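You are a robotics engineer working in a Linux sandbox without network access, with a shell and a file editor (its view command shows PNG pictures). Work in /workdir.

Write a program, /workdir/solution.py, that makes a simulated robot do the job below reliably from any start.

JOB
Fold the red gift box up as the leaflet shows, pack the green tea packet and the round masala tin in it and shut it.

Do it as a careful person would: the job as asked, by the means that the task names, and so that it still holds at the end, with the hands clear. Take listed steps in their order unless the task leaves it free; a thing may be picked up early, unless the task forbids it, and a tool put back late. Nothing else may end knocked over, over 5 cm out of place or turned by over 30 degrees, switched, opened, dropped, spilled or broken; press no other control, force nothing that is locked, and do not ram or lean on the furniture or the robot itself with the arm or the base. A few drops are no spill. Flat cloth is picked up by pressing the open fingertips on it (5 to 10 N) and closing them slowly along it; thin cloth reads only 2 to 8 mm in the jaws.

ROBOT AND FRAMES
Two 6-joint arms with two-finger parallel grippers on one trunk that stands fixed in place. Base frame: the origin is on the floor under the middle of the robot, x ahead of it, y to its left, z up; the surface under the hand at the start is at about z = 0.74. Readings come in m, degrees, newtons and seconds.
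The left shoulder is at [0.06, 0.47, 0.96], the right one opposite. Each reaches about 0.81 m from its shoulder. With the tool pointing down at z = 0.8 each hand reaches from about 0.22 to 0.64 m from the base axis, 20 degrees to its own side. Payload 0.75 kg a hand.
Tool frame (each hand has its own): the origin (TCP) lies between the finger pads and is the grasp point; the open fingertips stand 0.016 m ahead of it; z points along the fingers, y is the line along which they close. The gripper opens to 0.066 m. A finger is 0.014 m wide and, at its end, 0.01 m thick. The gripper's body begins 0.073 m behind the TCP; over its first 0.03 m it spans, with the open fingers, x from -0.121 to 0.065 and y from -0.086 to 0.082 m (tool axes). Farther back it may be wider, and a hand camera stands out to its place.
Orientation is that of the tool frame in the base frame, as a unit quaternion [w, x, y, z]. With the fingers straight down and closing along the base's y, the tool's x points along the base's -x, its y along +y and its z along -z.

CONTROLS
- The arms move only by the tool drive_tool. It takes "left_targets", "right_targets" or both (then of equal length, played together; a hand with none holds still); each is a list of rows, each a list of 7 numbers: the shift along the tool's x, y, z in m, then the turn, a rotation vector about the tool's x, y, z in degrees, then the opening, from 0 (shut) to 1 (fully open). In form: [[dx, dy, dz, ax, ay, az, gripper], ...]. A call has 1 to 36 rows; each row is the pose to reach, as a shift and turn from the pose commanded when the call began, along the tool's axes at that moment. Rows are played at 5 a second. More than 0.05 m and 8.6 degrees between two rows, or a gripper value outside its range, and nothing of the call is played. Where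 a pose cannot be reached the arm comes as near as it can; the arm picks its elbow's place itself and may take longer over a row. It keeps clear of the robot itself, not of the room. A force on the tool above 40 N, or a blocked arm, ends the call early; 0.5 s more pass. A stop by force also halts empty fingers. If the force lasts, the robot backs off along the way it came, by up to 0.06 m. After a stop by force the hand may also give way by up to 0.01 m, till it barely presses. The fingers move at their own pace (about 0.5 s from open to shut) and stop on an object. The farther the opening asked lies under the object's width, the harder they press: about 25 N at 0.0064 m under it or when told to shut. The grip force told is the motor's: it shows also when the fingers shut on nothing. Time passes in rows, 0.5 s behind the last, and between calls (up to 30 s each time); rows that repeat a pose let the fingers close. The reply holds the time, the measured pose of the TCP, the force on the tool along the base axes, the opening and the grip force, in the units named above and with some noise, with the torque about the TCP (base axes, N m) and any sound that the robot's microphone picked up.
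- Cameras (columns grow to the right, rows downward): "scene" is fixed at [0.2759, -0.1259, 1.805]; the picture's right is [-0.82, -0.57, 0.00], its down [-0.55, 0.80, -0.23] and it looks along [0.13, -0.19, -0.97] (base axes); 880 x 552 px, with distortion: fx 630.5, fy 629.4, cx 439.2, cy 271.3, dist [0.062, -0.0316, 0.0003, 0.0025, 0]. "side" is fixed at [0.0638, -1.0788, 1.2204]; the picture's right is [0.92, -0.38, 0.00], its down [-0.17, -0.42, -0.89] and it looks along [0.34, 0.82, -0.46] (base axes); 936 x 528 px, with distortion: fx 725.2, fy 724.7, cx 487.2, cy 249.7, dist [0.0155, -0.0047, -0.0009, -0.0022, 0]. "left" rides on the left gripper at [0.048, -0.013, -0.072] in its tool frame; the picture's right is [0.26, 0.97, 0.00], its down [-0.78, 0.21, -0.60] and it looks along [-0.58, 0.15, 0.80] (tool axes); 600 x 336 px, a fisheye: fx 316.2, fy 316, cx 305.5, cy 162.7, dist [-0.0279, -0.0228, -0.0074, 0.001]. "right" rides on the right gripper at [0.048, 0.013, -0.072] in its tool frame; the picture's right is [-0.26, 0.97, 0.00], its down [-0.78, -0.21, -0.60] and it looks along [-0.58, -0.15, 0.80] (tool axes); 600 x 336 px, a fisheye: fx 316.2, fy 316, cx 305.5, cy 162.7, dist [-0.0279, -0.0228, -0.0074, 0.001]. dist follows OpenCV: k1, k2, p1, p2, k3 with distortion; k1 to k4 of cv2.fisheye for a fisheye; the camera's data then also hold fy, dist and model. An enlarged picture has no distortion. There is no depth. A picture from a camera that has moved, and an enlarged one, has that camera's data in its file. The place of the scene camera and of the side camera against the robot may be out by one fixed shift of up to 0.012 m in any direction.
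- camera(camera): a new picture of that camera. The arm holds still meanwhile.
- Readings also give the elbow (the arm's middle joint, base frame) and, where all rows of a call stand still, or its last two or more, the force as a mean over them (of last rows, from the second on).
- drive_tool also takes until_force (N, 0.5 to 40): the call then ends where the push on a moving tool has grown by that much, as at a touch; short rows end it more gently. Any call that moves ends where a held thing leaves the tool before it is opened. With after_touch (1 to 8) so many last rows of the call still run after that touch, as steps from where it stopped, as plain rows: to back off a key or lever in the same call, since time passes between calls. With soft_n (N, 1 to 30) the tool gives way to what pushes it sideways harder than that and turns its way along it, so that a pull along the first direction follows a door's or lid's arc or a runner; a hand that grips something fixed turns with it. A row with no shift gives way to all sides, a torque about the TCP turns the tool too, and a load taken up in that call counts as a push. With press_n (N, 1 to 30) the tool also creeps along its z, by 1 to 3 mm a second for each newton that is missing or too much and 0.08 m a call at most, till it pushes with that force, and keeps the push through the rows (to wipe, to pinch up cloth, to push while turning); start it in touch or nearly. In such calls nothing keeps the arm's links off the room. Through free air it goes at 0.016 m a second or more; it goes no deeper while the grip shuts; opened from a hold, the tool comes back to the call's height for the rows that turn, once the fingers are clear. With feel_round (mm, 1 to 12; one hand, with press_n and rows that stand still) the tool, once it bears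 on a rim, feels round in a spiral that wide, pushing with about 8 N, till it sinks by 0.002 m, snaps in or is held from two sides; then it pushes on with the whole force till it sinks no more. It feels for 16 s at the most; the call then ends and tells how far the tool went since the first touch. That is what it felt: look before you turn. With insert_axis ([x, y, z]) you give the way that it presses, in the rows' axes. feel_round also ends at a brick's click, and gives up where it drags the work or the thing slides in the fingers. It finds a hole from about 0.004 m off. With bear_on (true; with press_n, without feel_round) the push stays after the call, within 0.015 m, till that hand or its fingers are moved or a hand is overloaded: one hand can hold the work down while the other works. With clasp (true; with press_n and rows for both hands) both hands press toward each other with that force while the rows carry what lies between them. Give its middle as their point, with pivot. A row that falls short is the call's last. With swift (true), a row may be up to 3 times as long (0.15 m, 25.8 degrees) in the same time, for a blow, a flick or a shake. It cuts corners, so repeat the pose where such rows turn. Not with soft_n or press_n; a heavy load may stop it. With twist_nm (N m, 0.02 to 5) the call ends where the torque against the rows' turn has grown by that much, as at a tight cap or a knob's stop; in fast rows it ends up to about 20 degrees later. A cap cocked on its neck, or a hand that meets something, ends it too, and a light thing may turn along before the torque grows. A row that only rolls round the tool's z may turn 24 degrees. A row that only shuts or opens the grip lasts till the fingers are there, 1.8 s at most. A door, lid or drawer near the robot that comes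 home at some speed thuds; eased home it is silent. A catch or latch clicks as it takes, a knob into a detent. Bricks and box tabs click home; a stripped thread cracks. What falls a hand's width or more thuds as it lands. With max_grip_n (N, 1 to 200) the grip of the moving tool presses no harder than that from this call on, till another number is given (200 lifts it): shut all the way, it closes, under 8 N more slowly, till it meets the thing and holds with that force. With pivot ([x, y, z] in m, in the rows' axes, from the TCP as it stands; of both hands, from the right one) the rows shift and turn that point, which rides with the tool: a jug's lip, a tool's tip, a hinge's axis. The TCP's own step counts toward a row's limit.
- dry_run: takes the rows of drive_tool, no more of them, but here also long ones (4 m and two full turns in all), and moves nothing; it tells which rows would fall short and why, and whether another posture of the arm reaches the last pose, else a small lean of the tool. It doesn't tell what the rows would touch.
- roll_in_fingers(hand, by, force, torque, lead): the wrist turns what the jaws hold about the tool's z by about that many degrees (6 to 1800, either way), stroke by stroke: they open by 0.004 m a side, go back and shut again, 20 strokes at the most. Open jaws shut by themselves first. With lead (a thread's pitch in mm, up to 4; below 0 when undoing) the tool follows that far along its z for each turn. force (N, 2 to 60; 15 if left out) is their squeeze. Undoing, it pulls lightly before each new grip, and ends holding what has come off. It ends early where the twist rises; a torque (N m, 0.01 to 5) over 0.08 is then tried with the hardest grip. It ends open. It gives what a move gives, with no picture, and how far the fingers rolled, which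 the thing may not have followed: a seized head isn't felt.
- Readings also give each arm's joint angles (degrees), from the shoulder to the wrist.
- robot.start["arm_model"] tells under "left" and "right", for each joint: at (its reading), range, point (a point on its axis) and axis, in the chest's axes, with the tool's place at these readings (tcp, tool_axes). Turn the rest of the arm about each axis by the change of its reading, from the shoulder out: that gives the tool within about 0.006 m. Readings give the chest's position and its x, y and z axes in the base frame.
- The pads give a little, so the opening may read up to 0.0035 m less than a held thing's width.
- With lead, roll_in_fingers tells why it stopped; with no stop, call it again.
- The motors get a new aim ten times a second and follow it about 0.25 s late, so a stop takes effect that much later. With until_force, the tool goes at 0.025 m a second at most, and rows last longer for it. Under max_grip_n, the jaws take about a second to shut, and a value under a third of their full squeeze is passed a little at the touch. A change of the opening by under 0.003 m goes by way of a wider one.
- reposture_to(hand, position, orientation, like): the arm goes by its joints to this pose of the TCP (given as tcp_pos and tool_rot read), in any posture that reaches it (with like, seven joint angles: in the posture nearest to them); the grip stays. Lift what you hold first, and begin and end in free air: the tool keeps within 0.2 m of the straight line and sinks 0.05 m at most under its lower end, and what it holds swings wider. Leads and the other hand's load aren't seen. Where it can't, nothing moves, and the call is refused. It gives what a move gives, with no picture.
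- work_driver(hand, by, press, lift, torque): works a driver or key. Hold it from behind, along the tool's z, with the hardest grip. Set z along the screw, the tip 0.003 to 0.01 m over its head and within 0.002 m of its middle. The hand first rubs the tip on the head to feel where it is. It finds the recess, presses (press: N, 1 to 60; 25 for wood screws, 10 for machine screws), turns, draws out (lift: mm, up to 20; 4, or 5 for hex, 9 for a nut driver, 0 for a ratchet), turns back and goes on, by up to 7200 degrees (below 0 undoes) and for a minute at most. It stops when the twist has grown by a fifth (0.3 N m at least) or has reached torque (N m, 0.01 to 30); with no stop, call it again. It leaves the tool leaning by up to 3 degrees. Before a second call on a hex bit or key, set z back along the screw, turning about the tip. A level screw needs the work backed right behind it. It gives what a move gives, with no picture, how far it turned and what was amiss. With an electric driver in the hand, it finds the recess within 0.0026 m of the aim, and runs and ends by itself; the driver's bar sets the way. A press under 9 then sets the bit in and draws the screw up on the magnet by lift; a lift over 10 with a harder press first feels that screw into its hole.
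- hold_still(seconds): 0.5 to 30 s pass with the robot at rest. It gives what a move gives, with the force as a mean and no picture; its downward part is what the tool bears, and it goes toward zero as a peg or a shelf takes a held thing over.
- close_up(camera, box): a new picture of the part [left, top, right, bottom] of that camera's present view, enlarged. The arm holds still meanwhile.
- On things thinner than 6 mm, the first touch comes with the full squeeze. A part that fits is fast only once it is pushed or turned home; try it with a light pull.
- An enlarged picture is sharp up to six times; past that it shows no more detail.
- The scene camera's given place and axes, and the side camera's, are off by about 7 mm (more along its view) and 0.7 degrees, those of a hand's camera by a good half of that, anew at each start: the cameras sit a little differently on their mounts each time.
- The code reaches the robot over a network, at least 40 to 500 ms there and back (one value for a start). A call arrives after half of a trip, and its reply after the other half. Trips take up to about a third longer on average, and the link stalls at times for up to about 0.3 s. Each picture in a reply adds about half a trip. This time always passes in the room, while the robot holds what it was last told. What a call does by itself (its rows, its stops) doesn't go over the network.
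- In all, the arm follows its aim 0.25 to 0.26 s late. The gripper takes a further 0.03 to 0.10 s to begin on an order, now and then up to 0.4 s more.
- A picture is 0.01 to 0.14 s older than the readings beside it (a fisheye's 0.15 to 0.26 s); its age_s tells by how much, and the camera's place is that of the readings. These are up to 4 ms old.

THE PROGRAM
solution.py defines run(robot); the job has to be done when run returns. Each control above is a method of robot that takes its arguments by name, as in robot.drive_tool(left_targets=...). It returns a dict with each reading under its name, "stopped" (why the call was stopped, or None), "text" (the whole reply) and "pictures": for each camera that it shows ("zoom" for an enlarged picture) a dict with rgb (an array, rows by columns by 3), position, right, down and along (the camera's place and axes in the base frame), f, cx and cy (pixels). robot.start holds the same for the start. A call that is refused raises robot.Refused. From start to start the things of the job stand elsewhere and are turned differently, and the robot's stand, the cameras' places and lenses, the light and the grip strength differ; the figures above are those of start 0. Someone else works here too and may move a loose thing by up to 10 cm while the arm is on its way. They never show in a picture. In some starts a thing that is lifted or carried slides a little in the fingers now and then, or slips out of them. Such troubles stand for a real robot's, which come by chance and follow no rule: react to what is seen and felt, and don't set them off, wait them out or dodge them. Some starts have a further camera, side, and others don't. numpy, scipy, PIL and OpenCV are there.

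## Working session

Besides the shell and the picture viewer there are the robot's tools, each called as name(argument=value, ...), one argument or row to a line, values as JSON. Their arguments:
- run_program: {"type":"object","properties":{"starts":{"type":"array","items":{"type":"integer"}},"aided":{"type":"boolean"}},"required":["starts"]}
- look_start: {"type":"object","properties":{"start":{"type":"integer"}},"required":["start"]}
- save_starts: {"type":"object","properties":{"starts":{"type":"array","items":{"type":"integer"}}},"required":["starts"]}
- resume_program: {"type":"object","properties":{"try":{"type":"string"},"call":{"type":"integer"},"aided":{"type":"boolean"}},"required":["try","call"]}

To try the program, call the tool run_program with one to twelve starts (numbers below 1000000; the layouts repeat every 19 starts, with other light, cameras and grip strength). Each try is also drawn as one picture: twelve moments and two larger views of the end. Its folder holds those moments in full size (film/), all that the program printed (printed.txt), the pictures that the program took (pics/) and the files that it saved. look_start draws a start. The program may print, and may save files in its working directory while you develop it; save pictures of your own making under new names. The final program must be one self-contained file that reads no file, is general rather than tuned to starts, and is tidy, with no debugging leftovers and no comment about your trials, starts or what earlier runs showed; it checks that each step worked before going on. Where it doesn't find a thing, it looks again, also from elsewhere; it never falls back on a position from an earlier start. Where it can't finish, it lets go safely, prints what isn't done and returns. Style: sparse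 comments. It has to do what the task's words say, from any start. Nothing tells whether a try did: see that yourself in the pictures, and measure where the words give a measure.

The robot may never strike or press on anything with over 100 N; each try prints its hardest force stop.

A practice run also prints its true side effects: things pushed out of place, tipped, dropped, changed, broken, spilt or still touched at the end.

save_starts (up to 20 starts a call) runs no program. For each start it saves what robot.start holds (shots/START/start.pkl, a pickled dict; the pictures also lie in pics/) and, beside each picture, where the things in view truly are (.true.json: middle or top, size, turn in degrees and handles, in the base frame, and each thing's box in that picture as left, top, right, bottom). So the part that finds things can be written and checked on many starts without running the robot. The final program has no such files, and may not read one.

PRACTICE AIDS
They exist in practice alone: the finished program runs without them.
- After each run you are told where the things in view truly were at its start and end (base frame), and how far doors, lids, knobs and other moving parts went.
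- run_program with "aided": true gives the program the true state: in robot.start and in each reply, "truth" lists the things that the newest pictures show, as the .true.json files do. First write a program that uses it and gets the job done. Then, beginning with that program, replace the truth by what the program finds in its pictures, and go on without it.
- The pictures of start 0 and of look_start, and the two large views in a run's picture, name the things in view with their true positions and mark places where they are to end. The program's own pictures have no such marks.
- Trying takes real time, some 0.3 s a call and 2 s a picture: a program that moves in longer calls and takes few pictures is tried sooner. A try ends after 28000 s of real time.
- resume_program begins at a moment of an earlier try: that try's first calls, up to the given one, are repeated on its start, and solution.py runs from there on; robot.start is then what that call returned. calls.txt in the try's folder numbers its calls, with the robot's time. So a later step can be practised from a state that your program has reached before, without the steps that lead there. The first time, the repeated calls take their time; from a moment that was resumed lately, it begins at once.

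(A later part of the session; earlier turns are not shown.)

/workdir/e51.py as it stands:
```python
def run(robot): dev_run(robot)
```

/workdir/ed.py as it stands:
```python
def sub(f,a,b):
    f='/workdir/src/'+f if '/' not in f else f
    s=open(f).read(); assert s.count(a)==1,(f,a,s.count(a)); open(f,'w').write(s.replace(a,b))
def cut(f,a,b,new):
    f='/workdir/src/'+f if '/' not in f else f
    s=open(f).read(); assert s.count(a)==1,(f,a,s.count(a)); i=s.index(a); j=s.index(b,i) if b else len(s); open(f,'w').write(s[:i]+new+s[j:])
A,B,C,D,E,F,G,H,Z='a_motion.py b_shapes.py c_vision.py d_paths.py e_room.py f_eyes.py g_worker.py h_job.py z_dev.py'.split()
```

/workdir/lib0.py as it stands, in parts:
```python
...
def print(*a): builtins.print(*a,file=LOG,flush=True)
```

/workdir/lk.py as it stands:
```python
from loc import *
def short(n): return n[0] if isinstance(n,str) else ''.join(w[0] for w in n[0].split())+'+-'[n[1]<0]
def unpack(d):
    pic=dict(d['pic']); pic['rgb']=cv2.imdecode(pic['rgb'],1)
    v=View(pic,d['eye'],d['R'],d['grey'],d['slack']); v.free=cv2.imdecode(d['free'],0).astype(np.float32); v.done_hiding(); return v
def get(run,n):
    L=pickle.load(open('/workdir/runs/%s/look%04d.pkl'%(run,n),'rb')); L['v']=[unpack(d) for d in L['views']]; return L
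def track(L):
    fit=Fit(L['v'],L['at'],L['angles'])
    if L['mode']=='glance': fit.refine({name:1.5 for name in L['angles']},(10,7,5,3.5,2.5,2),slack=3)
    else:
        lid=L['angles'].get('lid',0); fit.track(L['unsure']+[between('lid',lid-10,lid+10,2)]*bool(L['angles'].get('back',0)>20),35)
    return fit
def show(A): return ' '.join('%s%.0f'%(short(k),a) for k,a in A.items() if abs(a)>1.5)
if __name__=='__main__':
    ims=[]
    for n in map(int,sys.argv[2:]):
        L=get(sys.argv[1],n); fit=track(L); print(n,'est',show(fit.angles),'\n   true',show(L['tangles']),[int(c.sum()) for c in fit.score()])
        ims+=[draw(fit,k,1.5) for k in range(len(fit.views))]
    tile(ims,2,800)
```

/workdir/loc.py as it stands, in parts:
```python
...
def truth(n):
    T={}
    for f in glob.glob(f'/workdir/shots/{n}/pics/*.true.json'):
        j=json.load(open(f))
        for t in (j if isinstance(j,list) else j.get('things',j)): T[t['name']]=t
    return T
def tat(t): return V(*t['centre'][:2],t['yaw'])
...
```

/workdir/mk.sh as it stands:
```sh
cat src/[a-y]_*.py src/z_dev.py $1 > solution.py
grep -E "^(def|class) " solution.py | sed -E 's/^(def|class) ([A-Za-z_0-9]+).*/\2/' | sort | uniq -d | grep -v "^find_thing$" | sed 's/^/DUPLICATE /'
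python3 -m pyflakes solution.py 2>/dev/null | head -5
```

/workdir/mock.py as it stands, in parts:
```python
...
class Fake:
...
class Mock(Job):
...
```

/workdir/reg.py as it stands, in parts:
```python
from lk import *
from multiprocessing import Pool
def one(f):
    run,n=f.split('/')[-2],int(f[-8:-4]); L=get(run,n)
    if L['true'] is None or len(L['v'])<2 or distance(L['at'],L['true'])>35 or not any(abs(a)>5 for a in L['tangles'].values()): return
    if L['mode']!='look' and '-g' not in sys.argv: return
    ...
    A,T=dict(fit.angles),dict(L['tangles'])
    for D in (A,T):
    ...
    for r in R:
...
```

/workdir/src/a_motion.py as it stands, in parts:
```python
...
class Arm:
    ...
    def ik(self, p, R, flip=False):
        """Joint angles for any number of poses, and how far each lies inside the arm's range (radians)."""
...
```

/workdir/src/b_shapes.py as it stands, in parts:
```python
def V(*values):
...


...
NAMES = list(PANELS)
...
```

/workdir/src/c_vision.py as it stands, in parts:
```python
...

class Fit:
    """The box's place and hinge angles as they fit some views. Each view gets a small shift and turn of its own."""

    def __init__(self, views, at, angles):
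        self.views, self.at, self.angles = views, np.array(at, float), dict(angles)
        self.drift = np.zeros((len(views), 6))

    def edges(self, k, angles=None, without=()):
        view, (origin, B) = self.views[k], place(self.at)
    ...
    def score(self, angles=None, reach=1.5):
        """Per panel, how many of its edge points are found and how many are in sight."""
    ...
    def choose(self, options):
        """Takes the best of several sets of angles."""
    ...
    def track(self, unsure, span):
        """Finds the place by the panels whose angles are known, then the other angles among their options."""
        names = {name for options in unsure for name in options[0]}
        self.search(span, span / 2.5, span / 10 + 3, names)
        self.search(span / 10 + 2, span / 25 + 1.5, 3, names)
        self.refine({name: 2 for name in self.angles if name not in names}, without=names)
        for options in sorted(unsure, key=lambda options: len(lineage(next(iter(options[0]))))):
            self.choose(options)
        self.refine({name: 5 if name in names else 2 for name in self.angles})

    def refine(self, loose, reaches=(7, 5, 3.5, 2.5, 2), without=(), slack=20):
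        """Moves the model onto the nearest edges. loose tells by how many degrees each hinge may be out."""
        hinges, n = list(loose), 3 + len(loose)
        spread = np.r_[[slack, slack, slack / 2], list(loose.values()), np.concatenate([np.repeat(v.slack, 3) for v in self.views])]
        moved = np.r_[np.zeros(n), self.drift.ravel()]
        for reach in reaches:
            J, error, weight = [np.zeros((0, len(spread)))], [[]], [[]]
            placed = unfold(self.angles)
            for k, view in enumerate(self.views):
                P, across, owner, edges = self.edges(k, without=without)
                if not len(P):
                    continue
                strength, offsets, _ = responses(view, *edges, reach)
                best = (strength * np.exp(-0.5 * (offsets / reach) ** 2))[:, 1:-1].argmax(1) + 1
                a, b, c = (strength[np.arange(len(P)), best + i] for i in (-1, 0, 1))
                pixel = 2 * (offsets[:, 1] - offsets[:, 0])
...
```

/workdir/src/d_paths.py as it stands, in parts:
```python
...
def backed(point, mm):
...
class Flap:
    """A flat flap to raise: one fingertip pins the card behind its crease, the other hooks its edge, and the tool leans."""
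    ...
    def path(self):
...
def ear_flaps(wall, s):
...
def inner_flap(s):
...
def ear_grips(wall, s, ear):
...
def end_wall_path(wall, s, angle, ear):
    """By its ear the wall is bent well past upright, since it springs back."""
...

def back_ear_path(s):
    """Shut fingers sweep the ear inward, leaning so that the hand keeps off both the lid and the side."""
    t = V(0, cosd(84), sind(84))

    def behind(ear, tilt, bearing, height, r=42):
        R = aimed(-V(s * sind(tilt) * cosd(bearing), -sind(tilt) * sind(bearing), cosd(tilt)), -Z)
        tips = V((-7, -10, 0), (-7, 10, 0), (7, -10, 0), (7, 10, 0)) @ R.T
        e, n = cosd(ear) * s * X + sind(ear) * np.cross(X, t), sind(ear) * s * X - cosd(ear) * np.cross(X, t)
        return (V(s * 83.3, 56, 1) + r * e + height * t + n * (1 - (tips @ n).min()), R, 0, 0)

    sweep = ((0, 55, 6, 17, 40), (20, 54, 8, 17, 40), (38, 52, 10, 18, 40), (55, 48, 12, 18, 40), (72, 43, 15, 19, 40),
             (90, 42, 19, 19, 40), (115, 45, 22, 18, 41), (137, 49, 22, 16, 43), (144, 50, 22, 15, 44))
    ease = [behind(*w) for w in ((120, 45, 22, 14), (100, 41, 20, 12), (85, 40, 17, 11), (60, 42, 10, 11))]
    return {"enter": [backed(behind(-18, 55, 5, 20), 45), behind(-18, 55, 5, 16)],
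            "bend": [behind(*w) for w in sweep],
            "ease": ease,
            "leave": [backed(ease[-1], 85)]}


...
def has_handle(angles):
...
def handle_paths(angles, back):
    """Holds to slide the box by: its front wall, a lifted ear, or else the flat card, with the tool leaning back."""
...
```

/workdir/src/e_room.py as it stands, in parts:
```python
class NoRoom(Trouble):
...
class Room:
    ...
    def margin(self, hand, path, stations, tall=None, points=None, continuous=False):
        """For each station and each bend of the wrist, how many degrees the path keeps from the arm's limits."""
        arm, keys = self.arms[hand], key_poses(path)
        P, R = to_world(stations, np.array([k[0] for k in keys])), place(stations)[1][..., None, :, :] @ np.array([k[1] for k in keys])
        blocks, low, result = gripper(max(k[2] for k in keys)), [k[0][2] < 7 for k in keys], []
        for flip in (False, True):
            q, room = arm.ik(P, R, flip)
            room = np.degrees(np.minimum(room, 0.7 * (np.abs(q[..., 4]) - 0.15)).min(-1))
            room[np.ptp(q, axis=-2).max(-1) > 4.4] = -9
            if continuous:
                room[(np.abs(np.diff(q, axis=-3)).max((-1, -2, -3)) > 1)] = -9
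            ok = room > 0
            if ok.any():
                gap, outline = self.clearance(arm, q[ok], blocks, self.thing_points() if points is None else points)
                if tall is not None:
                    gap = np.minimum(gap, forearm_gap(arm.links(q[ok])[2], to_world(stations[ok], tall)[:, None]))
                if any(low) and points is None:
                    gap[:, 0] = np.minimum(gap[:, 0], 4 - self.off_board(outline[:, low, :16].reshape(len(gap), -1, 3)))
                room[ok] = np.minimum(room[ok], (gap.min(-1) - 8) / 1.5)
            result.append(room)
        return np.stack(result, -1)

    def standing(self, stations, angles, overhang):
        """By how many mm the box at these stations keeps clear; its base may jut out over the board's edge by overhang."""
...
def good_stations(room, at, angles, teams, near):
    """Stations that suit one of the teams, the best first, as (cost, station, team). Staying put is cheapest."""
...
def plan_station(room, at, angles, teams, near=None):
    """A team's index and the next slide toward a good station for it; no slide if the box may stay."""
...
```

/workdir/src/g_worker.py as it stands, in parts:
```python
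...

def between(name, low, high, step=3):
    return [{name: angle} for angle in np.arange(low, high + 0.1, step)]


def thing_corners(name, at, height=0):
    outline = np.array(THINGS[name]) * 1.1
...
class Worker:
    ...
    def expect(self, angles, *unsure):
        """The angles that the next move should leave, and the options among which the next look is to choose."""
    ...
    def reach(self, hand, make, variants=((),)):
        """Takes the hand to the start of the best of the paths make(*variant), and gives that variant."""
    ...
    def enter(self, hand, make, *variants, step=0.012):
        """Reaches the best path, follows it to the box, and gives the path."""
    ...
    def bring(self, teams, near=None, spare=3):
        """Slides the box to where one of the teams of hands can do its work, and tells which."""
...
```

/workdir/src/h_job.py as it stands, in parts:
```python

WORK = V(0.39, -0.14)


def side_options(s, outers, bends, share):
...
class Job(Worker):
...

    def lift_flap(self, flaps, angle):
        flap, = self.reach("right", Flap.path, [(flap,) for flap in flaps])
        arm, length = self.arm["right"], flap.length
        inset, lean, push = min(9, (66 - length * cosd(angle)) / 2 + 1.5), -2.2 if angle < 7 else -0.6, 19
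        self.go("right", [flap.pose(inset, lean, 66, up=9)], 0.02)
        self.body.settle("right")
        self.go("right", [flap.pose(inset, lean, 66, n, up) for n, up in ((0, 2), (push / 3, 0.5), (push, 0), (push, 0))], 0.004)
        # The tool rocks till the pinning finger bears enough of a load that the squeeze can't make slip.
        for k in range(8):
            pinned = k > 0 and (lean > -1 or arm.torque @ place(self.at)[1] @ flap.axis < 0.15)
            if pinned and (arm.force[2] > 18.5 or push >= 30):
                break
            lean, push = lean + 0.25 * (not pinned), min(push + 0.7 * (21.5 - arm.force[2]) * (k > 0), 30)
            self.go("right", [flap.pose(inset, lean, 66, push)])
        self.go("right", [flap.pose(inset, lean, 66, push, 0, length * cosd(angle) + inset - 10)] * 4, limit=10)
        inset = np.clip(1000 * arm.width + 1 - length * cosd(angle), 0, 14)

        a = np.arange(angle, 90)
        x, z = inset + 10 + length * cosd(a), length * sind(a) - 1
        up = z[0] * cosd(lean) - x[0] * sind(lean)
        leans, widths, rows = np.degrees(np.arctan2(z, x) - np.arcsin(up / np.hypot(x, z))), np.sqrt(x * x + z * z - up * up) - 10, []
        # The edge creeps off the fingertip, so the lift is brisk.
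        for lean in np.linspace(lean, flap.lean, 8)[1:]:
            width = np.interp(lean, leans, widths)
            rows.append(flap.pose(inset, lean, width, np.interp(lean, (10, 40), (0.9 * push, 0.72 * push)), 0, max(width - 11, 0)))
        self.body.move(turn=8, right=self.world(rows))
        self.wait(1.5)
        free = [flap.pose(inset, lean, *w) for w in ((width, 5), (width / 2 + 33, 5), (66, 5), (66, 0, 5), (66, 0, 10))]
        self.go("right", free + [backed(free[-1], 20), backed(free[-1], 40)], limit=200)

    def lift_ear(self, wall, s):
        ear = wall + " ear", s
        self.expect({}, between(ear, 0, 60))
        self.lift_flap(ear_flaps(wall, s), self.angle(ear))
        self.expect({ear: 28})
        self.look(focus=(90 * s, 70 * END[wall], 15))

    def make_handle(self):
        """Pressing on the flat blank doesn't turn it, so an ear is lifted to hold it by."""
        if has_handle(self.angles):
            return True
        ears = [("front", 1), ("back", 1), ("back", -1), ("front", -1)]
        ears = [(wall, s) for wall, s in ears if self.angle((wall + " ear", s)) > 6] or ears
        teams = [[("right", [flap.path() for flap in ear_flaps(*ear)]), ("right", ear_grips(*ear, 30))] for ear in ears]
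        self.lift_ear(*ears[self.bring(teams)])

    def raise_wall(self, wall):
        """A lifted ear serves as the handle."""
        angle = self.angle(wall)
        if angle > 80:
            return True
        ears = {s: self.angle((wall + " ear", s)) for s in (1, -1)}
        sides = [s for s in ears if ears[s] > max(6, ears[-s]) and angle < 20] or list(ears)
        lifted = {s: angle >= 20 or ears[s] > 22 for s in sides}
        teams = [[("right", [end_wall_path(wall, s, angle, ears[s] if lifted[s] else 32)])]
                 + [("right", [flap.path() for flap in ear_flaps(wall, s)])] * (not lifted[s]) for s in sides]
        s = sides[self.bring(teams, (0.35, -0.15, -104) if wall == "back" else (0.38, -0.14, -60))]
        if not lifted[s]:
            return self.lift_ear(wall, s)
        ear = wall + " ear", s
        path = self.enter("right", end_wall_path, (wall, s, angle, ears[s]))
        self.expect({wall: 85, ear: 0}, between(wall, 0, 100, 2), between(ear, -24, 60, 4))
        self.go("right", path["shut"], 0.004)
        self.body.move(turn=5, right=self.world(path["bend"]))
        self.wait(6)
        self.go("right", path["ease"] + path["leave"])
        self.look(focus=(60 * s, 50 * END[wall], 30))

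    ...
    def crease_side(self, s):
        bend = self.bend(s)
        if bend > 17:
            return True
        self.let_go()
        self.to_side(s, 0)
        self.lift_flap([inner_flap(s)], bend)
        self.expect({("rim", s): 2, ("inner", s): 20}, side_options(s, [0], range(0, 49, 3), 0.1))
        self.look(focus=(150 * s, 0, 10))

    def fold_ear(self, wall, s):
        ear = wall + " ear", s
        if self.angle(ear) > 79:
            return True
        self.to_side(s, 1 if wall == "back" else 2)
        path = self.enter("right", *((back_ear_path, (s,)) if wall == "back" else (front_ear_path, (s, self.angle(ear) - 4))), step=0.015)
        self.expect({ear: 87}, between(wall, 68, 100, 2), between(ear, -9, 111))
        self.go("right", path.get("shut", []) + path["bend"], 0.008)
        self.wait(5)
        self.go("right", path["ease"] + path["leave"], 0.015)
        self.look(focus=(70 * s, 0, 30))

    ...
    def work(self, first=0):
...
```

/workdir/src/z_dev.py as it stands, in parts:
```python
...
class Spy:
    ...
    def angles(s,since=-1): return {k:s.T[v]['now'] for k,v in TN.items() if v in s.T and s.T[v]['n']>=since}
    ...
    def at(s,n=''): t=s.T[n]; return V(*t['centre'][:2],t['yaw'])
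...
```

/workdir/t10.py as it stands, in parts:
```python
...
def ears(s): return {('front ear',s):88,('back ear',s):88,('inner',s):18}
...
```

```bash
cd /workdir; export OMP_NUM_THREADS=1; cat > p13.py <<'EOF'
from ed import *
sub(H,'''    def lift_flap(self, flaps, angle):
        flap, = self.reach("right", Flap.path, [(flap,) for flap in flaps])
''','''    def lift_flap(self, flaps, angle, *outcome):
        flap, = self.reach("right", Flap.path, [(flap,) for flap in flaps])
        self.expect(*outcome)
''')
sub(H,'np.interp(lean, (10, 40), (0.9 * push, 0.72 * push))','np.interp(lean, (8, 40), (0.9 * push, 14.5))')
sub(H,'''        self.expect({}, between(ear, 0, 60))
        self.lift_flap(ear_flaps(wall, s), self.angle(ear))
        self.expect({ear: 28})
''','''        self.lift_flap(ear_flaps(wall, s), self.angle(ear), {ear: 20}, between(ear, 0, 60))
''')
sub(H,'''        self.lift_flap([inner_flap(s)], bend)
        self.expect({("rim", s): 2, ("inner", s): 20}, side_options(s, [0], range(0, 49, 3), 0.1))
''','''        self.lift_flap([inner_flap(s)], bend, {("rim", s): 2, ("inner", s): 14}, side_options(s, [0], range(0, 49, 3), 0.1))
''')
sub(H,'''[("front", 1), ("back", 1), ("back", -1), ("front", -1)]''','''[("front", 1), ("back", 1), ("front", -1)]''')
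sub(H,'''for s in (1, -1)}
        sides =''','''for s in ((1, -1) if wall == "front" else (1,))}
        sides =''')
sub(H,"if ears[s] > max(6, ears[-s]) and angle < 20]","if ears[s] > max(6, ears.get(-s, 0)) and angle < 20]")
sub(H,'''*((back_ear_path, (s,)) if wall == "back" else (front_ear_path, (s, self.angle(ear) - 4))), step=0.015)''','''back_ear_path if wall == "back" else front_ear_path, (s, self.angle(ear) - 4), step=0.015)''')
sub(D,'def back_ear_path(s):','def back_ear_path(s, start=-4):')
sub(D,'''    return {"enter": [backed(behind(-18, 55, 5, 20), 45), behind(-18, 55, 5, 16)],''','''    start = np.clip(start - 7, -24, -18)
    return {"enter": [backed(behind(start, 55, 5, 20), 45), behind(start, 55, 5, 16)],''')
sub(E,'''        for flip in (False, True):
            q, room = arm.ik(P, R, flip)
            room = np.degrees(np.minimum(room, 0.7''','''        turns = np.array([k[1].ravel() for k in keys])
        swing = min(1.2 + 1.2 * np.arccos(np.clip(((turns @ turns.T).min() - 1) / 2, -1, 1)), 4.4)
        for flip in (False, True):
            q, room = arm.ik(P, R, flip)
            room = np.degrees(np.minimum(room, 0.7''')
sub(E,'.max(-1) > 4.4] = -9','.max(-1) > swing] = -9')
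sub(C,'''        self.refine({name: 5 if name in names else 2 for name in self.angles})
''','''        self.refine({name: 5 if name in names else 2 for name in self.angles})
        self.review()

    def review(self):
        """Tries other angles for each panel whose edges are not where they should be."""
        found, seen = self.score()
        for k, name in list(enumerate(NAMES))[1:]:
            if seen[k] > 5 and found[k] < 0.45 * seen[k] and name[0] != "rim":
                kept, angle = dict(self.angles), self.angles.get(name, 0)
                self.choose(between(name, max(angle - 72, -20), min(angle + 72, 130), 4))
                after = self.score(reach=2.5)
                if abs(self.angles[name] - angle) > 7 and after[0][k] > max(found[k] + 6, 0.6 * after[1][k]):
                    self.refine({name: 5})
                    found, seen = self.score()
                else:
                    self.angles = kept
''')
sub(G,'''def between(name, low, high, step=3):
    return [{name: angle} for angle in np.arange(low, high + 0.1, step)]


''','')
sub(C,'''class Fit:''','''def between(name, low, high, step=3):
    return [{name: angle} for angle in np.arange(low, high + 0.1, step)]


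class Fit:''')
EOF
python3 p13.py; time python3 reg.py '081*' '071*' 078_start10 '079*'
```

```text
071_start15 231 488/527 e [0.5 0.8 0.8] be-14
071_start16 209 527/568 e [-0.4 -0.1  0. ] be-13
078_start10 177 263/447 e [ 1.1 -0.5 -0. ] 
078_start10 249 322/548 e [ 0.6 -0.1 -0.3] fe+4
078_start10 327 377/423 e [-0.6 -0.2  0. ] be-11
078_start10 402 471/524 e [-0.9 -0.5  0. ] i+8
078_start10 431 379/422 e [ 0.2 -0.6  0.1] i+5
078_start10 562 336/398 e [0.1 0.8 0.1] i--9
078_start10 628 264/463 e [1.3 0.7 0.2] o-11 i--8
078_start10 652 392/468 e [2.2 0.7 0.3] o-5 i--11
078_start10 673 419/490 e [0.9 0.8 0.3] o+46
079_start16 171 316/399 e [0.  1.  0.5] be+-59
079_start16 239 646/711 e [-1.2  0.3 -0.5] be--16 i-5
079_start16 259 264/360 e [ 0.8  1.4 -0.2] l16 t-12 w-52 i-5
079_start16 274 500/533 e [-1.6  0.1  0.3] i-5
081_start19 249 416/451 e [ 1.  -0.8 -0.4] be-11
081_start20 136 467/493 e [ 1.2 -0.1 -0.1] fe+22
081_start20 160 467/476 e [ 0.5  0.8 -0. ] fe+-4
081_start21 273 606/632 e [ 0.5 -1.6 -0.8] be-11
081_start23 198 537/558 e [0.4 0.9 0.1] fe+-24
081_start24 217 486/509 e [ 1.2 -0.6  0.6] be+-6
081_start24 255 448/484 e [-0.9 -0.9 -0.2] fe+24
081_start26 235 475/500 e [-0.1 -1.2  0.3] fe+24
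081_start26 312 610/634 e [ 1.1  1.  -0.2] be-11
081_start29 215 438/550 e [ 0.2 -1.2 -0.1] be--14
081_start29 302 293/447 e [ 0.6 -0.3  0.3] fe-25
081_start29 427 268/454 e [-0.4  0.9  0.1] f5 l-8 be--23
081_start30 140 473/514 e [-0.2  0.5 -0.1] fe+-24
081_start30 229 425/537 e [ 0.5 -0.1 -0.3] be-12
081_start32 298 456/488 e [-0.3 -0.7  0.4] be-11
081_start34 271 427/465 e [-0.2  1.  -0. ] be-11
081_start36 133 495/520 e [-0.3 -0.7  0.8] fe+21
081_start36 157 501/522 e [ 0.5 -0.1  0.8] fe+-7
081_start36 171 522/530 e [-0.5 -0.2  0.6] fe+-6
136 bad 497.0298272062173 ratio 0.906211186552825
real	2m49.673s
user	5m27.756s
sys	0m2.070s
```

```bash
cd /workdir; export OMP_NUM_THREADS=1; cat > t31.py <<'EOF'
from lk import *
from multiprocessing import Pool
def one(f):
    run,n=f.split('/')[-2],int(f[-8:-4]); L=get(run,n)
    e=[k for k,a in L['angles'].items() if a==28]
    if L['mode']!='look' or not e: return
    L['angles'][e[0]]=20; L['unsure']=[between(e[0],0,60)]
    fit=track(L); return '%s %d %s est %.0f true %.0f'%(run[9:],n,short(e[0]),fit.angles[e[0]],L['tangles'][e[0]])
print(*[r for r in Pool(2).map(one,sorted(glob.glob('runs/081*/look*.pkl'))) if r],sep='; ')
EOF
python3 t31.py; (UPTO=pack python3 mock.py 10 6 13 0 > mockA.txt 2>&1 &  UPTO=pack python3 mock.py -v 15 1 7 > mockB.txt 2>&1; wait); cat mockA.txt mockB.txt | cut -c1-200
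```

```text
19 173 fe+ est 29 true 30; 19 231 be+ est 31 true 32; 20 136 fe+ est 6 true 6; 20 160 fe+ est 35 true 35; 20 230 be+ est 30 true 30; 21 137 be+ est 5 true 5; 21 158 be+ est 34 true 34; 21 198 fe+ est 3 true 3; 21 222 fe+ est 31 true 31; 23 156 be+ est 30 true 30; 24 192 be+ est 5 true 5; 24 217 be+ est 35 true 35; 24 255 fe+ est 5 true 4; 24 279 fe+ est 28 true 29; 25 134 fe- est 4 true 4; 25 158 fe- est 33 true 34; 25 232 be+ est 31 true 32; 26 147 be+ est 5 true 4; 26 172 be+ est 32 true 33; 26 212 fe+ est -1 true 0; 26 235 fe+ est 3 true 4; 26 259 fe+ est 32 true 33; 29 168 be- est 1 true 0; 29 190 be- est 3 true 2; 29 258 be- est 56 true 56; 29 302 fe- est 4 true 3; 29 329 fe- est 28 true 30; 29 427 be- est 51 true 51; 30 212 be+ est 32 true 33; 32 183 fe+ est 12 true 13; 32 204 fe+ est 40 true 40; 32 280 be+ est 30 true 30; 34 133 be+ est 1 true 2; 34 154 be+ est 31 true 32; 34 196 fe+ est -0 true 1; 34 220 fe+ est 32 true 33; 36 133 fe+ est 7 true 6; 36 157 fe+ est 36 true 36; 36 231 be+ est 31 true 32
LAYOUT 10
Stopped: it didn't come out right. Not done: lifting an ear, the front wall, the back wall, creasing a side, a back ear, a front ear, the left side wall, the right side wall, packing the tin, making r
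  total sim 358 calls 127 cpu 21
LAYOUT 6
Stopped: it didn't come out right. Not done: lifting an ear, the front wall, the back wall, creasing a side, a back ear, a front ear, the left side wall, the right side wall, packing the tin, making r
  total sim 280 calls 103 cpu 15
LAYOUT 13
Stopped: it didn't come out right. Not done: lifting an ear, the front wall, the back wall, creasing a side, a back ear, a front ear, the left side wall, the right side wall, packing the tin, making r
  total sim 385 calls 142 cpu 20
LAYOUT 0
Stopped: it didn't come out right. Not done: lifting an ear, the front wall, the back wall, creasing a side, a back ear, a front ear, the left side wall, the right side wall, packing the tin, making r
  total sim 392 calls 141 cpu 21
LAYOUT 15
   get_ready right sim 74 cpu 5  15 views
   clear_place sim 0 cpu 0 
   get_ready left sim 52 cpu 4  11 views
   make_handle sim 143 cpu 5  L L L L L
Stopped: it didn't come out right. Not done: lifting an ear, the front wall, the back wall, creasing a side, a back ear, a front ear, the left side wall, the right side wall, packing the tin, making r
  total sim 272 calls 101 cpu 14
LAYOUT 1
   get_ready right sim 67 cpu 5  15 views
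   clear_place sim 0 cpu 0 
   get_ready left sim 42 cpu 3  11 views
   make_handle sim 144 cpu 3  L L L L L
Stopped: it didn't come out right. Not done: lifting an ear, the front wall, the back wall, creasing a side, a back ear, a front ear, the left side wall, the right side wall, packing the tin, making r
  total sim 258 calls 96 cpu 12
LAYOUT 7
   get_ready right sim 81 cpu 5  15 views
   clear_place sim 0 cpu 0 
   get_ready left sim 50 cpu 4  11 views
   make_handle sim 178 cpu 7  [r[ 0. 170.] [ 0.36 -0.08 -141. ]] L L L L L L
Stopped: it didn't come out right. Not done: lifting an ear, the front wall, the back wall, creasing a side, a back ear, a front ear, the left side wall, the right side wall, packing the tin, making r
  total sim 312 calls 111 cpu 16
```

```bash
cd /workdir; export OMP_NUM_THREADS=1; python3 - <<'EOF'
from ed import *
sub(H,'{ear: 20}','{ear: 25}'); sub(H,'("inner", s): 14}','("inner", s): 17}')
EOF
(python3 mock.py 10 6 13 > mockA.txt 2>&1 &  python3 mock.py -v 0 15 1  > mockB.txt 2>&1; wait); cat mockA.txt mockB.txt | cut -c1-200
```

```text
LAYOUT 10
   raise_wall front sim 18 cpu 58 
 TROUBLE the box can't be slid to a place where the hands reach it ['raise_wall', 'bring', 'plan', 'plan_station'] L
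 TROUBLE the box can't be slid to a place where the hands reach it ['raise_wall', 'bring', 'plan', 'plan_station'] L
 TROUBLE the box can't be slid to a place where the hands reach it ['raise_wall', 'bring', 'plan', 'plan_station'] L
 TROUBLE the box can't be slid to a place where the hands reach it ['raise_wall', 'bring', 'plan', 'plan_station'] L
 TROUBLE the box can't be slid to a place where the hands reach it ['raise_wall', 'bring', 'plan', 'plan_station']
Stopped: the box can't be slid to a place where the hands reach it. Not done: the front wall, the back wall, creasing a side, a back ear, a front ear, the left side wall, the right side wall, packing 
  total sim 249 calls 83 cpu 77
LAYOUT 6
  total sim 1271 calls 374 cpu 99
LAYOUT 13
  total sim 1384 calls 421 cpu 105
LAYOUT 0
   get_ready right sim 83 cpu 6  15 views
   clear_place sim 77 cpu 13  pick('right', 330, 15, 0) down[ 0.138 -0.761 60. ] pick('right', 0, 15, 0) down[ 0.244 -0.654 210. ]
   get_ready left sim 50 cpu 4  11 views
   make_handle sim 32 cpu 1  L
   raise_wall front sim 79 cpu 5  [r[100. -89.] [ 0.405 -0.16 -60. ]] L L
   raise_wall back sim 102 cpu 8  [r[ 28. -59.] [ 0.36 -0.2 -105. ]] L L L
   crease_side 1 sim 59 cpu 10  [r[ 28. -59.] [ 0.39 -0.16 -112.5 ]] L L
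   fold_ear back 1 sim 55 cpu 9  L
   fold_ear front 1 sim 34 cpu 1  L
   crease_side -1 sim 70 cpu 6  [r[ 28. -59.] [ 0.405 -0.2 -277.5 ]] L L
   fold_ear back -1 sim 54 cpu 4  L
   fold_ear front -1 sim 39 cpu 2  L
   roll_side -1 sim 106 cpu 4  L L L
   roll_side 1 sim 156 cpu 15  L [r[ 28. -59.] [ 0.405 -0.16 -405. ]] L L L L
   pack round masala tin sim 79 cpu 10  [r[ 28. -59.] [ 0.405 -0.16 -390. ]] L pick('right', 330, 20, 0) downNone L
   make_room sim 20 cpu 1  L
   pack green tea packet sim 43 cpu 3  pick('right', 0, 12, 0) downNone L
   fold_wing -1 sim 60 cpu 3  L
   fold_wing 1 sim 93 cpu 6  [r[ 28. -59.] [ 0.435 -0.14 -442.5 ]] L L
   fold_tuck sim 47 cpu 4  [r[ 28. -59.] [ 0.405 -0.16 -457.5 ]] L L
   shut_lid sim 31 cpu 1  L
  total sim 1371 calls 412 cpu 115
LAYOUT 15
   get_ready right sim 74 cpu 6  15 views
   clear_place sim 0 cpu 0 
   get_ready left sim 52 cpu 4  11 views
   make_handle sim 30 cpu 1  L
   raise_wall front sim 108 cpu 8  [r[100. 89.] [ 0.39 -0.16 300. ]] L L L
   raise_wall back sim 68 cpu 5  [r[-28. -59.] [ 0.345 -0.18 255. ]] L L
   crease_side 1 sim 60 cpu 7  [r[-28. -59.] [ 0.39 -0.14 247.5 ]] L L
   fold_ear back 1 sim 55 cpu 10  L
   fold_ear front 1 sim 36 cpu 1  L
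   crease_side -1 sim 74 cpu 5  [r[ 28. -59.] [ 0.39 -0.14 82.5 ]] L L
   fold_ear back -1 sim 54 cpu 4  L
   fold_ear front -1 sim 40 cpu 1  L
   roll_side -1 sim 100 cpu 4  L L L
   roll_side 1 sim 163 cpu 12  L [r[ 28. -59.] [ 0.42 -0.16 -45. ]] L L L L
   pack round masala tin sim 76 cpu 9  [r[ 28. -59.] [ 0.435 -0.18 -37.5 ]] L pick('right', 270, 20, 0) downNone L
   make_room sim 22 cpu 1  L
   pack green tea packet sim 79 cpu 16  [r[ 28. -59.] [ 0.36 -0.04 -60. ]] L pick('left', 180, 12, 0) downNone L
   fold_wing -1 sim 66 cpu 4  L
   fold_wing 1 sim 89 cpu 6  [r[ 28. -59.] [ 0.36 -0.04 -82.5 ]] L L
   fold_tuck sim 48 cpu 3  [r[ 28. -59.] [ 0.39 -0.14 -97.5 ]] L L
   shut_lid sim 33 cpu 1  L
  total sim 1332 calls 395 cpu 109
LAYOUT 1
   get_ready right sim 67 cpu 5  15 views
   clear_place sim 0 cpu 0 
   get_ready left sim 42 cpu 3  11 views
   make_handle sim 28 cpu 1  L
   raise_wall front sim 72 cpu 5  [r[100. -89.] [ 0.375 -0.14 -60. ]] L L
   raise_wall back sim 99 cpu 7  [r[ 28. -59.] [ 0.33 -0.16 -105. ]] L L L
   crease_side 1 sim 58 cpu 6  [r[-28. -59.] [ 0.39 -0.14 -112.5 ]] L L
   fold_ear back 1 sim 52 cpu 4  L
   fold_ear front 1 sim 37 cpu 2  L
   crease_side -1 sim 69 cpu 4  [r[ 28. -59.] [ 0.39 -0.14 -277.5 ]] L L
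   fold_ear back -1 sim 54 cpu 3  L
   fold_ear front -1 sim 39 cpu 1  L
   roll_side -1 sim 106 cpu 4  L L L
   roll_side 1 sim 156 cpu 9  L [r[ 28. -59.] [ 0.42 -0.16 -405. ]] L L L L
   pack round masala tin sim 85 cpu 13  [r[ 28. -59.] [ 0.36 0. -420. ]] L pick('left', 300, 20, 0) downNone L
   make_room sim 22 cpu 1  L
   pack green tea packet sim 51 cpu 5  pick('left', 0, 12, 0) downNone L
   fold_wing -1 sim 65 cpu 4  L
   fold_wing 1 sim 89 cpu 6  [r[ 28. -59.] [ 0.375 0.02 -435. ]] L L
   fold_tuck sim 51 cpu 3  [r[ 28. -59.] [ 0.39 -0.14 -457.5 ]] L L
   shut_lid sim 32 cpu 1  L
  total sim 1276 calls 378 cpu 87
```

```bash
cd /workdir; export OMP_NUM_THREADS=1; UPTO=crease_side python3 mock.py -v 10 | cut -c1-200 | head -8; cat > t32.py <<'EOF'
from mock import *
n=10
r=Fake(n); j=Mock(r); j.T={**truth(n%19+19*(n<19)),**truth(n)}; j.at=tat(j.T['red gift box']); j.room.board=tat(j.T['grey work board']); j.eyes.view=lambda *a,**k: None
import mock; mock.UPTO='raise_wall'; j.work()
print(j.at,j.angles,j.room.board,j.room.things)
for s in (1,-1):
    teams=[[("right",[end_wall_path('front',s,0,32)]),("right",[f.path() for f in ear_flaps('front',s)])]]
    g=good_stations(j.room,j.at,j.angles,teams,(.38,-.14,-60)); print(s,[(round(c),st) for c,st,t in g[:5]])
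for k,p in enumerate(handle_paths(j.angles,None)): print(k,j.room.margin('right',p['hold'][-1:],j.at[None]),j.room.margin('right',p['enter'][:1],j.at[None]),j.room.margin('left',p['hold'][-1:],j.at[None]))
print(j.room.standing(j.at[None],j.angles,25))
EOF
python3 t32.py | cut -c1-400
```

```text
LAYOUT 10
   get_ready right sim 74 cpu 6  15 views
   clear_place sim 44 cpu 3  pick('left', 330, 15, 0) down[0.456 0.114 0. ]
   get_ready left sim 53 cpu 3  11 views
   make_handle sim 57 cpu 2  [r[-115. 0.] [ 0.39 -0.1 -158. ]] L L
   raise_wall front sim 18 cpu 43 
 TROUBLE the box can't be slid to a place where the hands reach it ['raise_wall', 'bring', 'plan', 'plan_station'] L
 TROUBLE the box can't be slid to a place where the hands reach it ['raise_wall', 'bring', 'plan', 'plan_station'] L
Stopped: end. Not done: the front wall, the back wall, creasing a side, a back ear, a front ear, the left side wall, the right side wall, packing the tin, making room for the tea, packing the tea, the left wing, the right wing, the tuck flap, shutting the lid.
[   0.39   -0.1  -158.  ] {('back ear', 1): 25} [   0.371   -0.204 -135.   ] {'green tea packet': array([ 0.579,  0.129, 48.   ]), 'round masala tin': array([0.456, 0.114, 0.   ])}
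1 []
-1 [(435, array([ 0.3 , -0.14, 90.  ])), (446, array([ 0.27, -0.16, 97.5 ])), (448, array([ 0.315, -0.12 , 75.   ])), (489, array([ 0.33, -0.12, 90.  ])), (527, array([ 0.285, -0.18 , 90.   ]))]
0 [[6.756 6.756]] [[-6.803 -6.803]] [[-127.644 -127.644]]
1 [[6.756 6.756]] [[-6.803 -6.803]] [[-127.644 -127.644]]
2 [[17.929 17.929]] [[13.413 13.413]] [[-232.996 -232.996]]
3 [[17.929 17.929]] [[13.413 13.413]] [[-232.996 -232.996]]
4 [[5.265 5.265]] [[-15.995 -15.995]] [[-61.829 -61.829]]
5 [[5.265 5.265]] [[-15.995 -15.995]] [[-61.829 -61.829]]
[6.666]
```

```bash
cd /workdir; export OMP_NUM_THREADS=1; cat > t32.py <<'EOF'
from mock import *
n=10
r=Fake(n); j=Mock(r); j.T={**truth(n%19+19*(n<19)),**truth(n)}; j.at=tat(j.T['red gift box']); j.room.board=tat(j.T['grey work board']); j.eyes.view=lambda *a,**k: None
import mock; mock.UPTO='make_handle'; j.work()
print(j.at,j.angles,j.room.board,j.room.things)
for ear in [("front", 1), ("back", 1), ("front", -1),("back",-1)]:
    team=[[("right", [flap.path() for flap in ear_flaps(*ear)]), ("right", ear_grips(*ear, 30))]]
    g=good_stations(j.room,j.at,j.angles,team,None); print(ear,[(round(c),st) for c,st,t in g[:4]])
    if not g: continue
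    A={(ear[0]+' ear',ear[1]):30}
    for s in (1,-1):
        teams=[[("right",[end_wall_path('front',s,0,32)])]+[("right",[f.path() for f in ear_flaps('front',s)])]*(ear!=('front',s))]
        t=time.time()
        try: p=plan_station(j.room,g[0][1],A,teams,(.38,-.14,-60)); print('  ',s,p[1] and (p[1][0],p[1][3][[0,8,-1]].tolist()))
        except NoRoom as e: print('  ',s,e)
        print('      t',time.time()-t)
EOF
python3 t32.py | cut -c1-300
```

```text
Stopped: end. Not done: lifting an ear, the front wall, the back wall, creasing a side, a back ear, a front ear, the left side wall, the right side wall, packing the tin, making room for the tea, packing the tea, the left wing, the right wing, the tuck flap, shutting the lid.
[   0.303   -0.187 -158.   ] {} [   0.371   -0.204 -135.   ] {'green tea packet': array([ 0.579,  0.129, 48.   ]), 'round masala tin': array([0.456, 0.114, 0.   ])}
('front', 1) []
('back', 1) [(88, array([   0.39,   -0.1 , -158.  ])), (110, array([   0.405,   -0.08 , -158.   ])), (149, array([   0.375,   -0.12 , -158.   ]))]
   1 there is no place on the board where the hands reach the box
      t 1.7082226276397705
   -1 the box can't be slid to a place where the hands reach it
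      t 7.371326684951782
('front', -1) [(153, array([   0.285,   -0.2  , -158.   ]))]
   1 there is no place on the board where the hands reach the box
      t 1.5715007781982422
   -1 ('right', [[0.28500000000000003, -0.19999999999999973, -158.0], [0.29250000000000004, -0.1699999999999997, -214.0], [0.30000000000000004, -0.13999999999999968, -270.0]])
      t 2.350234031677246
('back', -1) []
```

View /workdir/runs/081_start29/film.png

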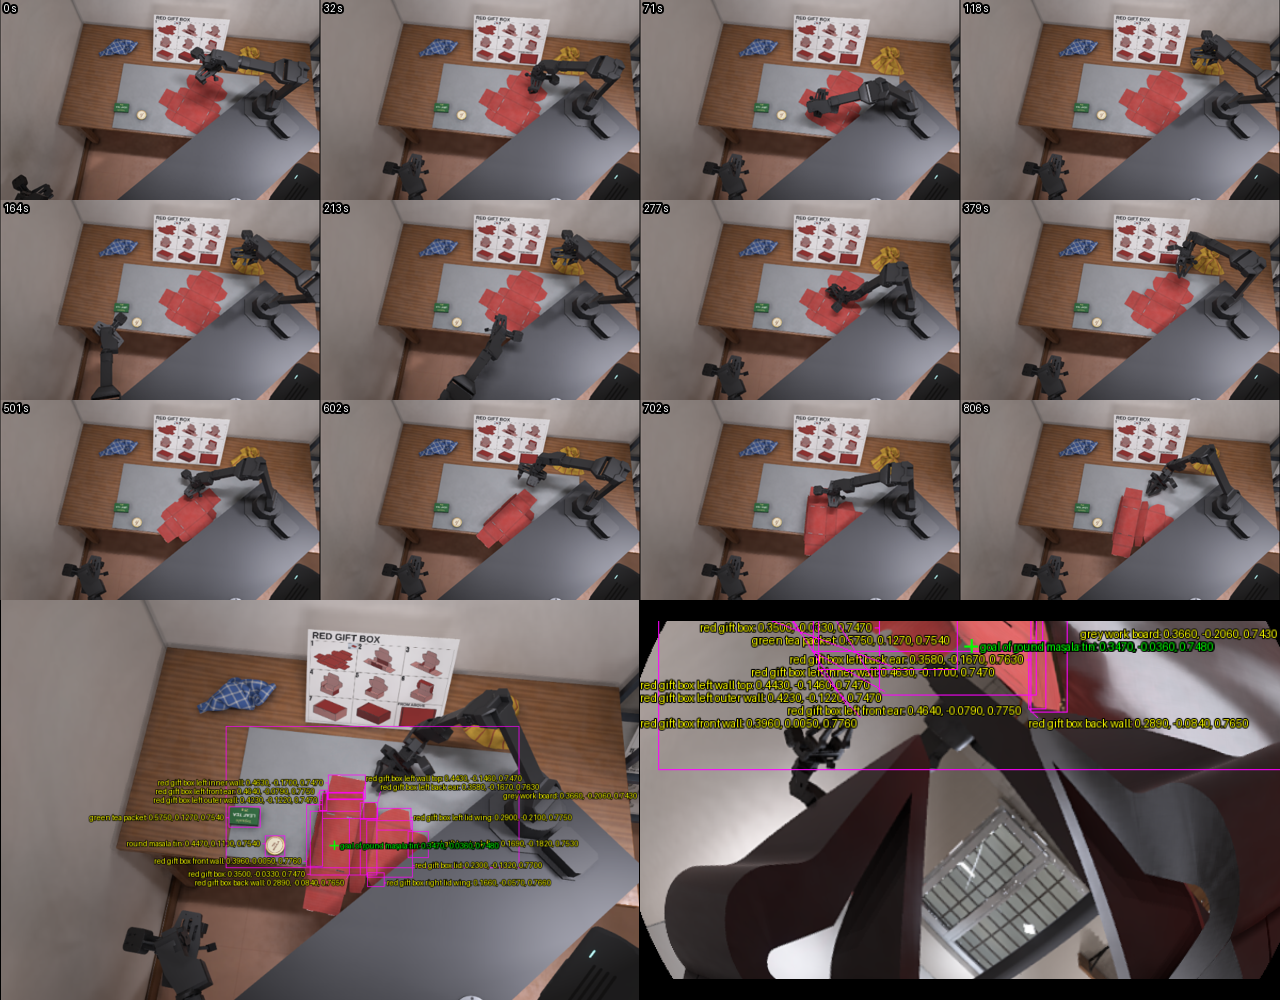

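```bash
cd /workdir; export OMP_NUM_THREADS=1; python3 - <<'EOF'
from ed import *
sub(H,'''    def make_handle(self):''','''    def lift_one_of(self, ears):
        teams = [[("right", [flap.path() for flap in ear_flaps(*ear)]), ("right", ear_grips(*ear, 30))] for ear in ears]
        self.lift_ear(*ears[self.bring(teams)])

    def make_handle(self):''')
sub(H,'''        ears = [(wall, s) for wall, s in ears if self.angle((wall + " ear", s)) > 6] or ears
        teams = [[("right", [flap.path() for flap in ear_flaps(*ear)]), ("right", ear_grips(*ear, 30))] for ear in ears]
        self.lift_ear(*ears[self.bring(teams)])
''','''        self.lift_one_of([(wall, s) for wall, s in ears if self.angle((wall + " ear", s)) > 6] or ears)
''')
sub(H,'''        s = sides[self.bring(teams, (0.35, -0.15, -104) if wall == "back" else (0.38, -0.14, -60))]
''','''        try:
            s = sides[self.bring(teams, (0.35, -0.15, -104) if wall == "back" else (0.38, -0.14, -60))]
        except NoRoom:
            handles = [(wall, s) for s, team in zip(sides, teams) if not lifted[s] and good_stations(self.room, self.at, self.angles, [team], None)]
            if not handles:
                raise
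            return self.lift_one_of(handles)
''')
EOF
(UPTO=roll_side python3 mock.py -v 10 > mockA.txt 2>&1 &  UPTO=crease_side python3 mock.py 2 4 5 11 17  > mockB.txt 2>&1; wait); cat mockA.txt mockB.txt | cut -c1-160; sh mk.sh e51.py
```

```text
LAYOUT 10
   get_ready right sim 74 cpu 6  15 views
   clear_place sim 44 cpu 3  pick('left', 330, 15, 0) down[0.456 0.114 0. ]
   get_ready left sim 53 cpu 3  11 views
   make_handle sim 57 cpu 2  [r[-115. 0.] [ 0.39 -0.1 -158. ]] L L
   raise_wall front sim 18 cpu 118 
 TROUBLE the box can't be slid to a place where the hands reach it ['raise_wall', 'lift_one_of', 'bring', 'plan', 'plan_station'] L
 TROUBLE the box can't be slid to a place where the hands reach it ['raise_wall', 'lift_one_of', 'bring', 'plan', 'plan_station'] L
 TROUBLE the box can't be slid to a place where the hands reach it ['raise_wall', 'lift_one_of', 'bring', 'plan', 'plan_station'] L
 TROUBLE the box can't be slid to a place where the hands reach it ['raise_wall', 'lift_one_of', 'bring', 'plan', 'plan_station'] L
 TROUBLE the box can't be slid to a place where the hands reach it ['raise_wall', 'lift_one_of', 'bring', 'plan', 'plan_station']
Stopped: the box can't be slid to a place where the hands reach it. Not done: the front wall, the back wall, creasing a side, a back ear, a front ear, the left 
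  total sim 249 calls 83 cpu 132
LAYOUT 2
Stopped: end. Not done: creasing a side, a back ear, a front ear, the left side wall, the right side wall, packing the tin, making room for the tea, packing the
  total sim 337 calls 107 cpu 23
LAYOUT 4
Stopped: end. Not done: creasing a side, a back ear, a front ear, the left side wall, the right side wall, packing the tin, making room for the tea, packing the
  total sim 348 calls 108 cpu 26
LAYOUT 5
Stopped: end. Not done: creasing a side, a back ear, a front ear, the left side wall, the right side wall, packing the tin, making room for the tea, packing the
  total sim 328 calls 105 cpu 21
LAYOUT 11
Stopped: end. Not done: creasing a side, a back ear, a front ear, the left side wall, the right side wall, packing the tin, making room for the tea, packing the
  total sim 322 calls 104 cpu 21
LAYOUT 17
Stopped: end. Not done: creasing a side, a back ear, a front ear, the left side wall, the right side wall, packing the tin, making room for the tea, packing the
  total sim 319 calls 100 cpu 21
```

```bash
cd /workdir; export OMP_NUM_THREADS=1; python3 - <<'EOF'
from ed import *
cut(H,'    def lift_one_of(self, ears):','        ear = wall + " ear", s\n        path = self.enter("right", end_wall_path','''    def wall_teams(self, wall, angles):
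        """The sides from which the wall can be raised, whether their ears are lifted yet, and the paths that each takes."""
        angle, ears = angles.get(wall, 0), {s: angles.get((wall + " ear", s), 0) for s in ((1, -1) if wall == "front" else (1,))}
        sides = [s for s in ears if ears[s] > max(6, ears.get(-s, 0)) and angle < 20] or list(ears)
        lifted = [angle >= 20 or ears[s] > 22 for s in sides]
        return sides, lifted, [[("right", [end_wall_path(wall, s, angle, ears[s] if up else 32)])]
                               + [("right", [flap.path() for flap in ear_flaps(wall, s)])] * (not up) for s, up in zip(sides, lifted)]

    def make_handle(self):
        """Pressing on the flat blank doesn't turn it, so an ear is lifted by which it can be taken to the next work."""
        if has_handle(self.angles):
            return True
        ears, choices = [("front", 1), ("back", 1), ("front", -1)], []
        for wall, s in [(wall, s) for wall, s in ears if self.angle((wall + " ear", s)) > 6] or ears:
            team = [("right", [flap.path() for flap in ear_flaps(wall, s)]), ("right", ear_grips(wall, s, 30))]
            choices += [(cost, wall, s, station, team) for cost, station, _ in good_stations(self.room, self.at, self.angles, [team], None)[:1]]
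        for _, wall, s, station, team in sorted(choices, key=lambda choice: choice[0]):
            lifted = {(wall + " ear", s): 30}
            try:
                plan_station(self.room, station, lifted, self.wall_teams("front", lifted)[2], WALL_PLACES["front"])
            except NoRoom:
                continue
            self.bring([team])
            return self.lift_ear(wall, s)
        raise NoRoom("no ear is in reach")

    def raise_wall(self, wall):
        """A lifted ear serves as the handle."""
        angle = self.angle(wall)
        if angle > 80:
            return True
        sides, lifted, teams = self.wall_teams(wall, self.angles)
        k = self.bring(teams, WALL_PLACES[wall])
        s = sides[k]
        if not lifted[k]:
            return self.lift_ear(wall, s)
''')
sub(H,'end_wall_path, (wall, s, angle, ears[s]))','end_wall_path, (wall, s, angle, self.angle(ear)))')
sub(H,'WORK = V(0.39, -0.14)\n','WORK = V(0.39, -0.14)\nWALL_PLACES = {"front": (0.38, -0.14, -60), "back": (0.35, -0.15, -104)}\n')
EOF
(UPTO=roll_side python3 mock.py -v 10 > mockA.txt 2>&1 &  UPTO=crease_side python3 mock.py -v 0 13 6 7  > mockB.txt 2>&1; wait); cat mockA.txt mockB.txt | grep -v "get_ready\|Stopped: end\|clear_place"| cut -c1-160; sh mk.sh e51.py
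```

```text
LAYOUT 10
   make_handle sim 49 cpu 15  [r[-175. 0.] [ 0.285 -0.2 -158. ]] L L
   raise_wall front sim 73 cpu 6  [r[-100. -89.] [ 0.3 -0.14 -270. ]] L L
   raise_wall back sim 116 cpu 8  [r[ 28. -59.] [ 0.33 -0.12 -105. ]] L L L
   crease_side 1 sim 58 cpu 6  [r[-28. -59.] [ 0.39 -0.14 -112.5 ]] L L
   fold_ear back 1 sim 55 cpu 8  L
   fold_ear front 1 sim 35 cpu 1  L
   crease_side -1 sim 65 cpu 7  [r[ 28. -59.] [ 0.36 -0.14 -270. ]] L L
   fold_ear back -1 sim 52 cpu 3  L
   fold_ear front -1 sim 39 cpu 1  L
  total sim 726 calls 226 cpu 70
LAYOUT 0
   make_handle sim 32 cpu 3  L
   raise_wall front sim 79 cpu 4  [r[100. -89.] [ 0.405 -0.16 -60. ]] L L
   raise_wall back sim 102 cpu 7  [r[ 28. -59.] [ 0.36 -0.2 -105. ]] L L L
  total sim 428 calls 137 cpu 34
LAYOUT 13
   make_handle sim 32 cpu 2  L
   raise_wall front sim 80 cpu 3  [r[100. -89.] [ 0.405 -0.16 -60. ]] L L
   raise_wall back sim 100 cpu 7  [r[ 28. -59.] [ 0.36 -0.2 -105. ]] L L L
  total sim 428 calls 139 cpu 29
LAYOUT 6
   make_handle sim 30 cpu 3  L
   raise_wall front sim 68 cpu 5  [r[-100. -89.] [ 0.405 -0.24 60. ]] L L
   raise_wall back sim 106 cpu 6  [r[-28. -59.] [ 0.33 -0.16 255. ]] L L L
  total sim 330 calls 104 cpu 24
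LAYOUT 7
   make_handle sim 53 cpu 4  [r[ 0. 170.] [ 0.36 -0.08 -141. ]] L L
   raise_wall front sim 107 cpu 8  [r[100. 89.] [ 0.36 -0.14 -52.5 ]] L L L
   raise_wall back sim 69 cpu 5  [r[ 28. -59.] [ 0.33 -0.16 -105. ]] L L
  total sim 365 calls 114 cpu 27
```

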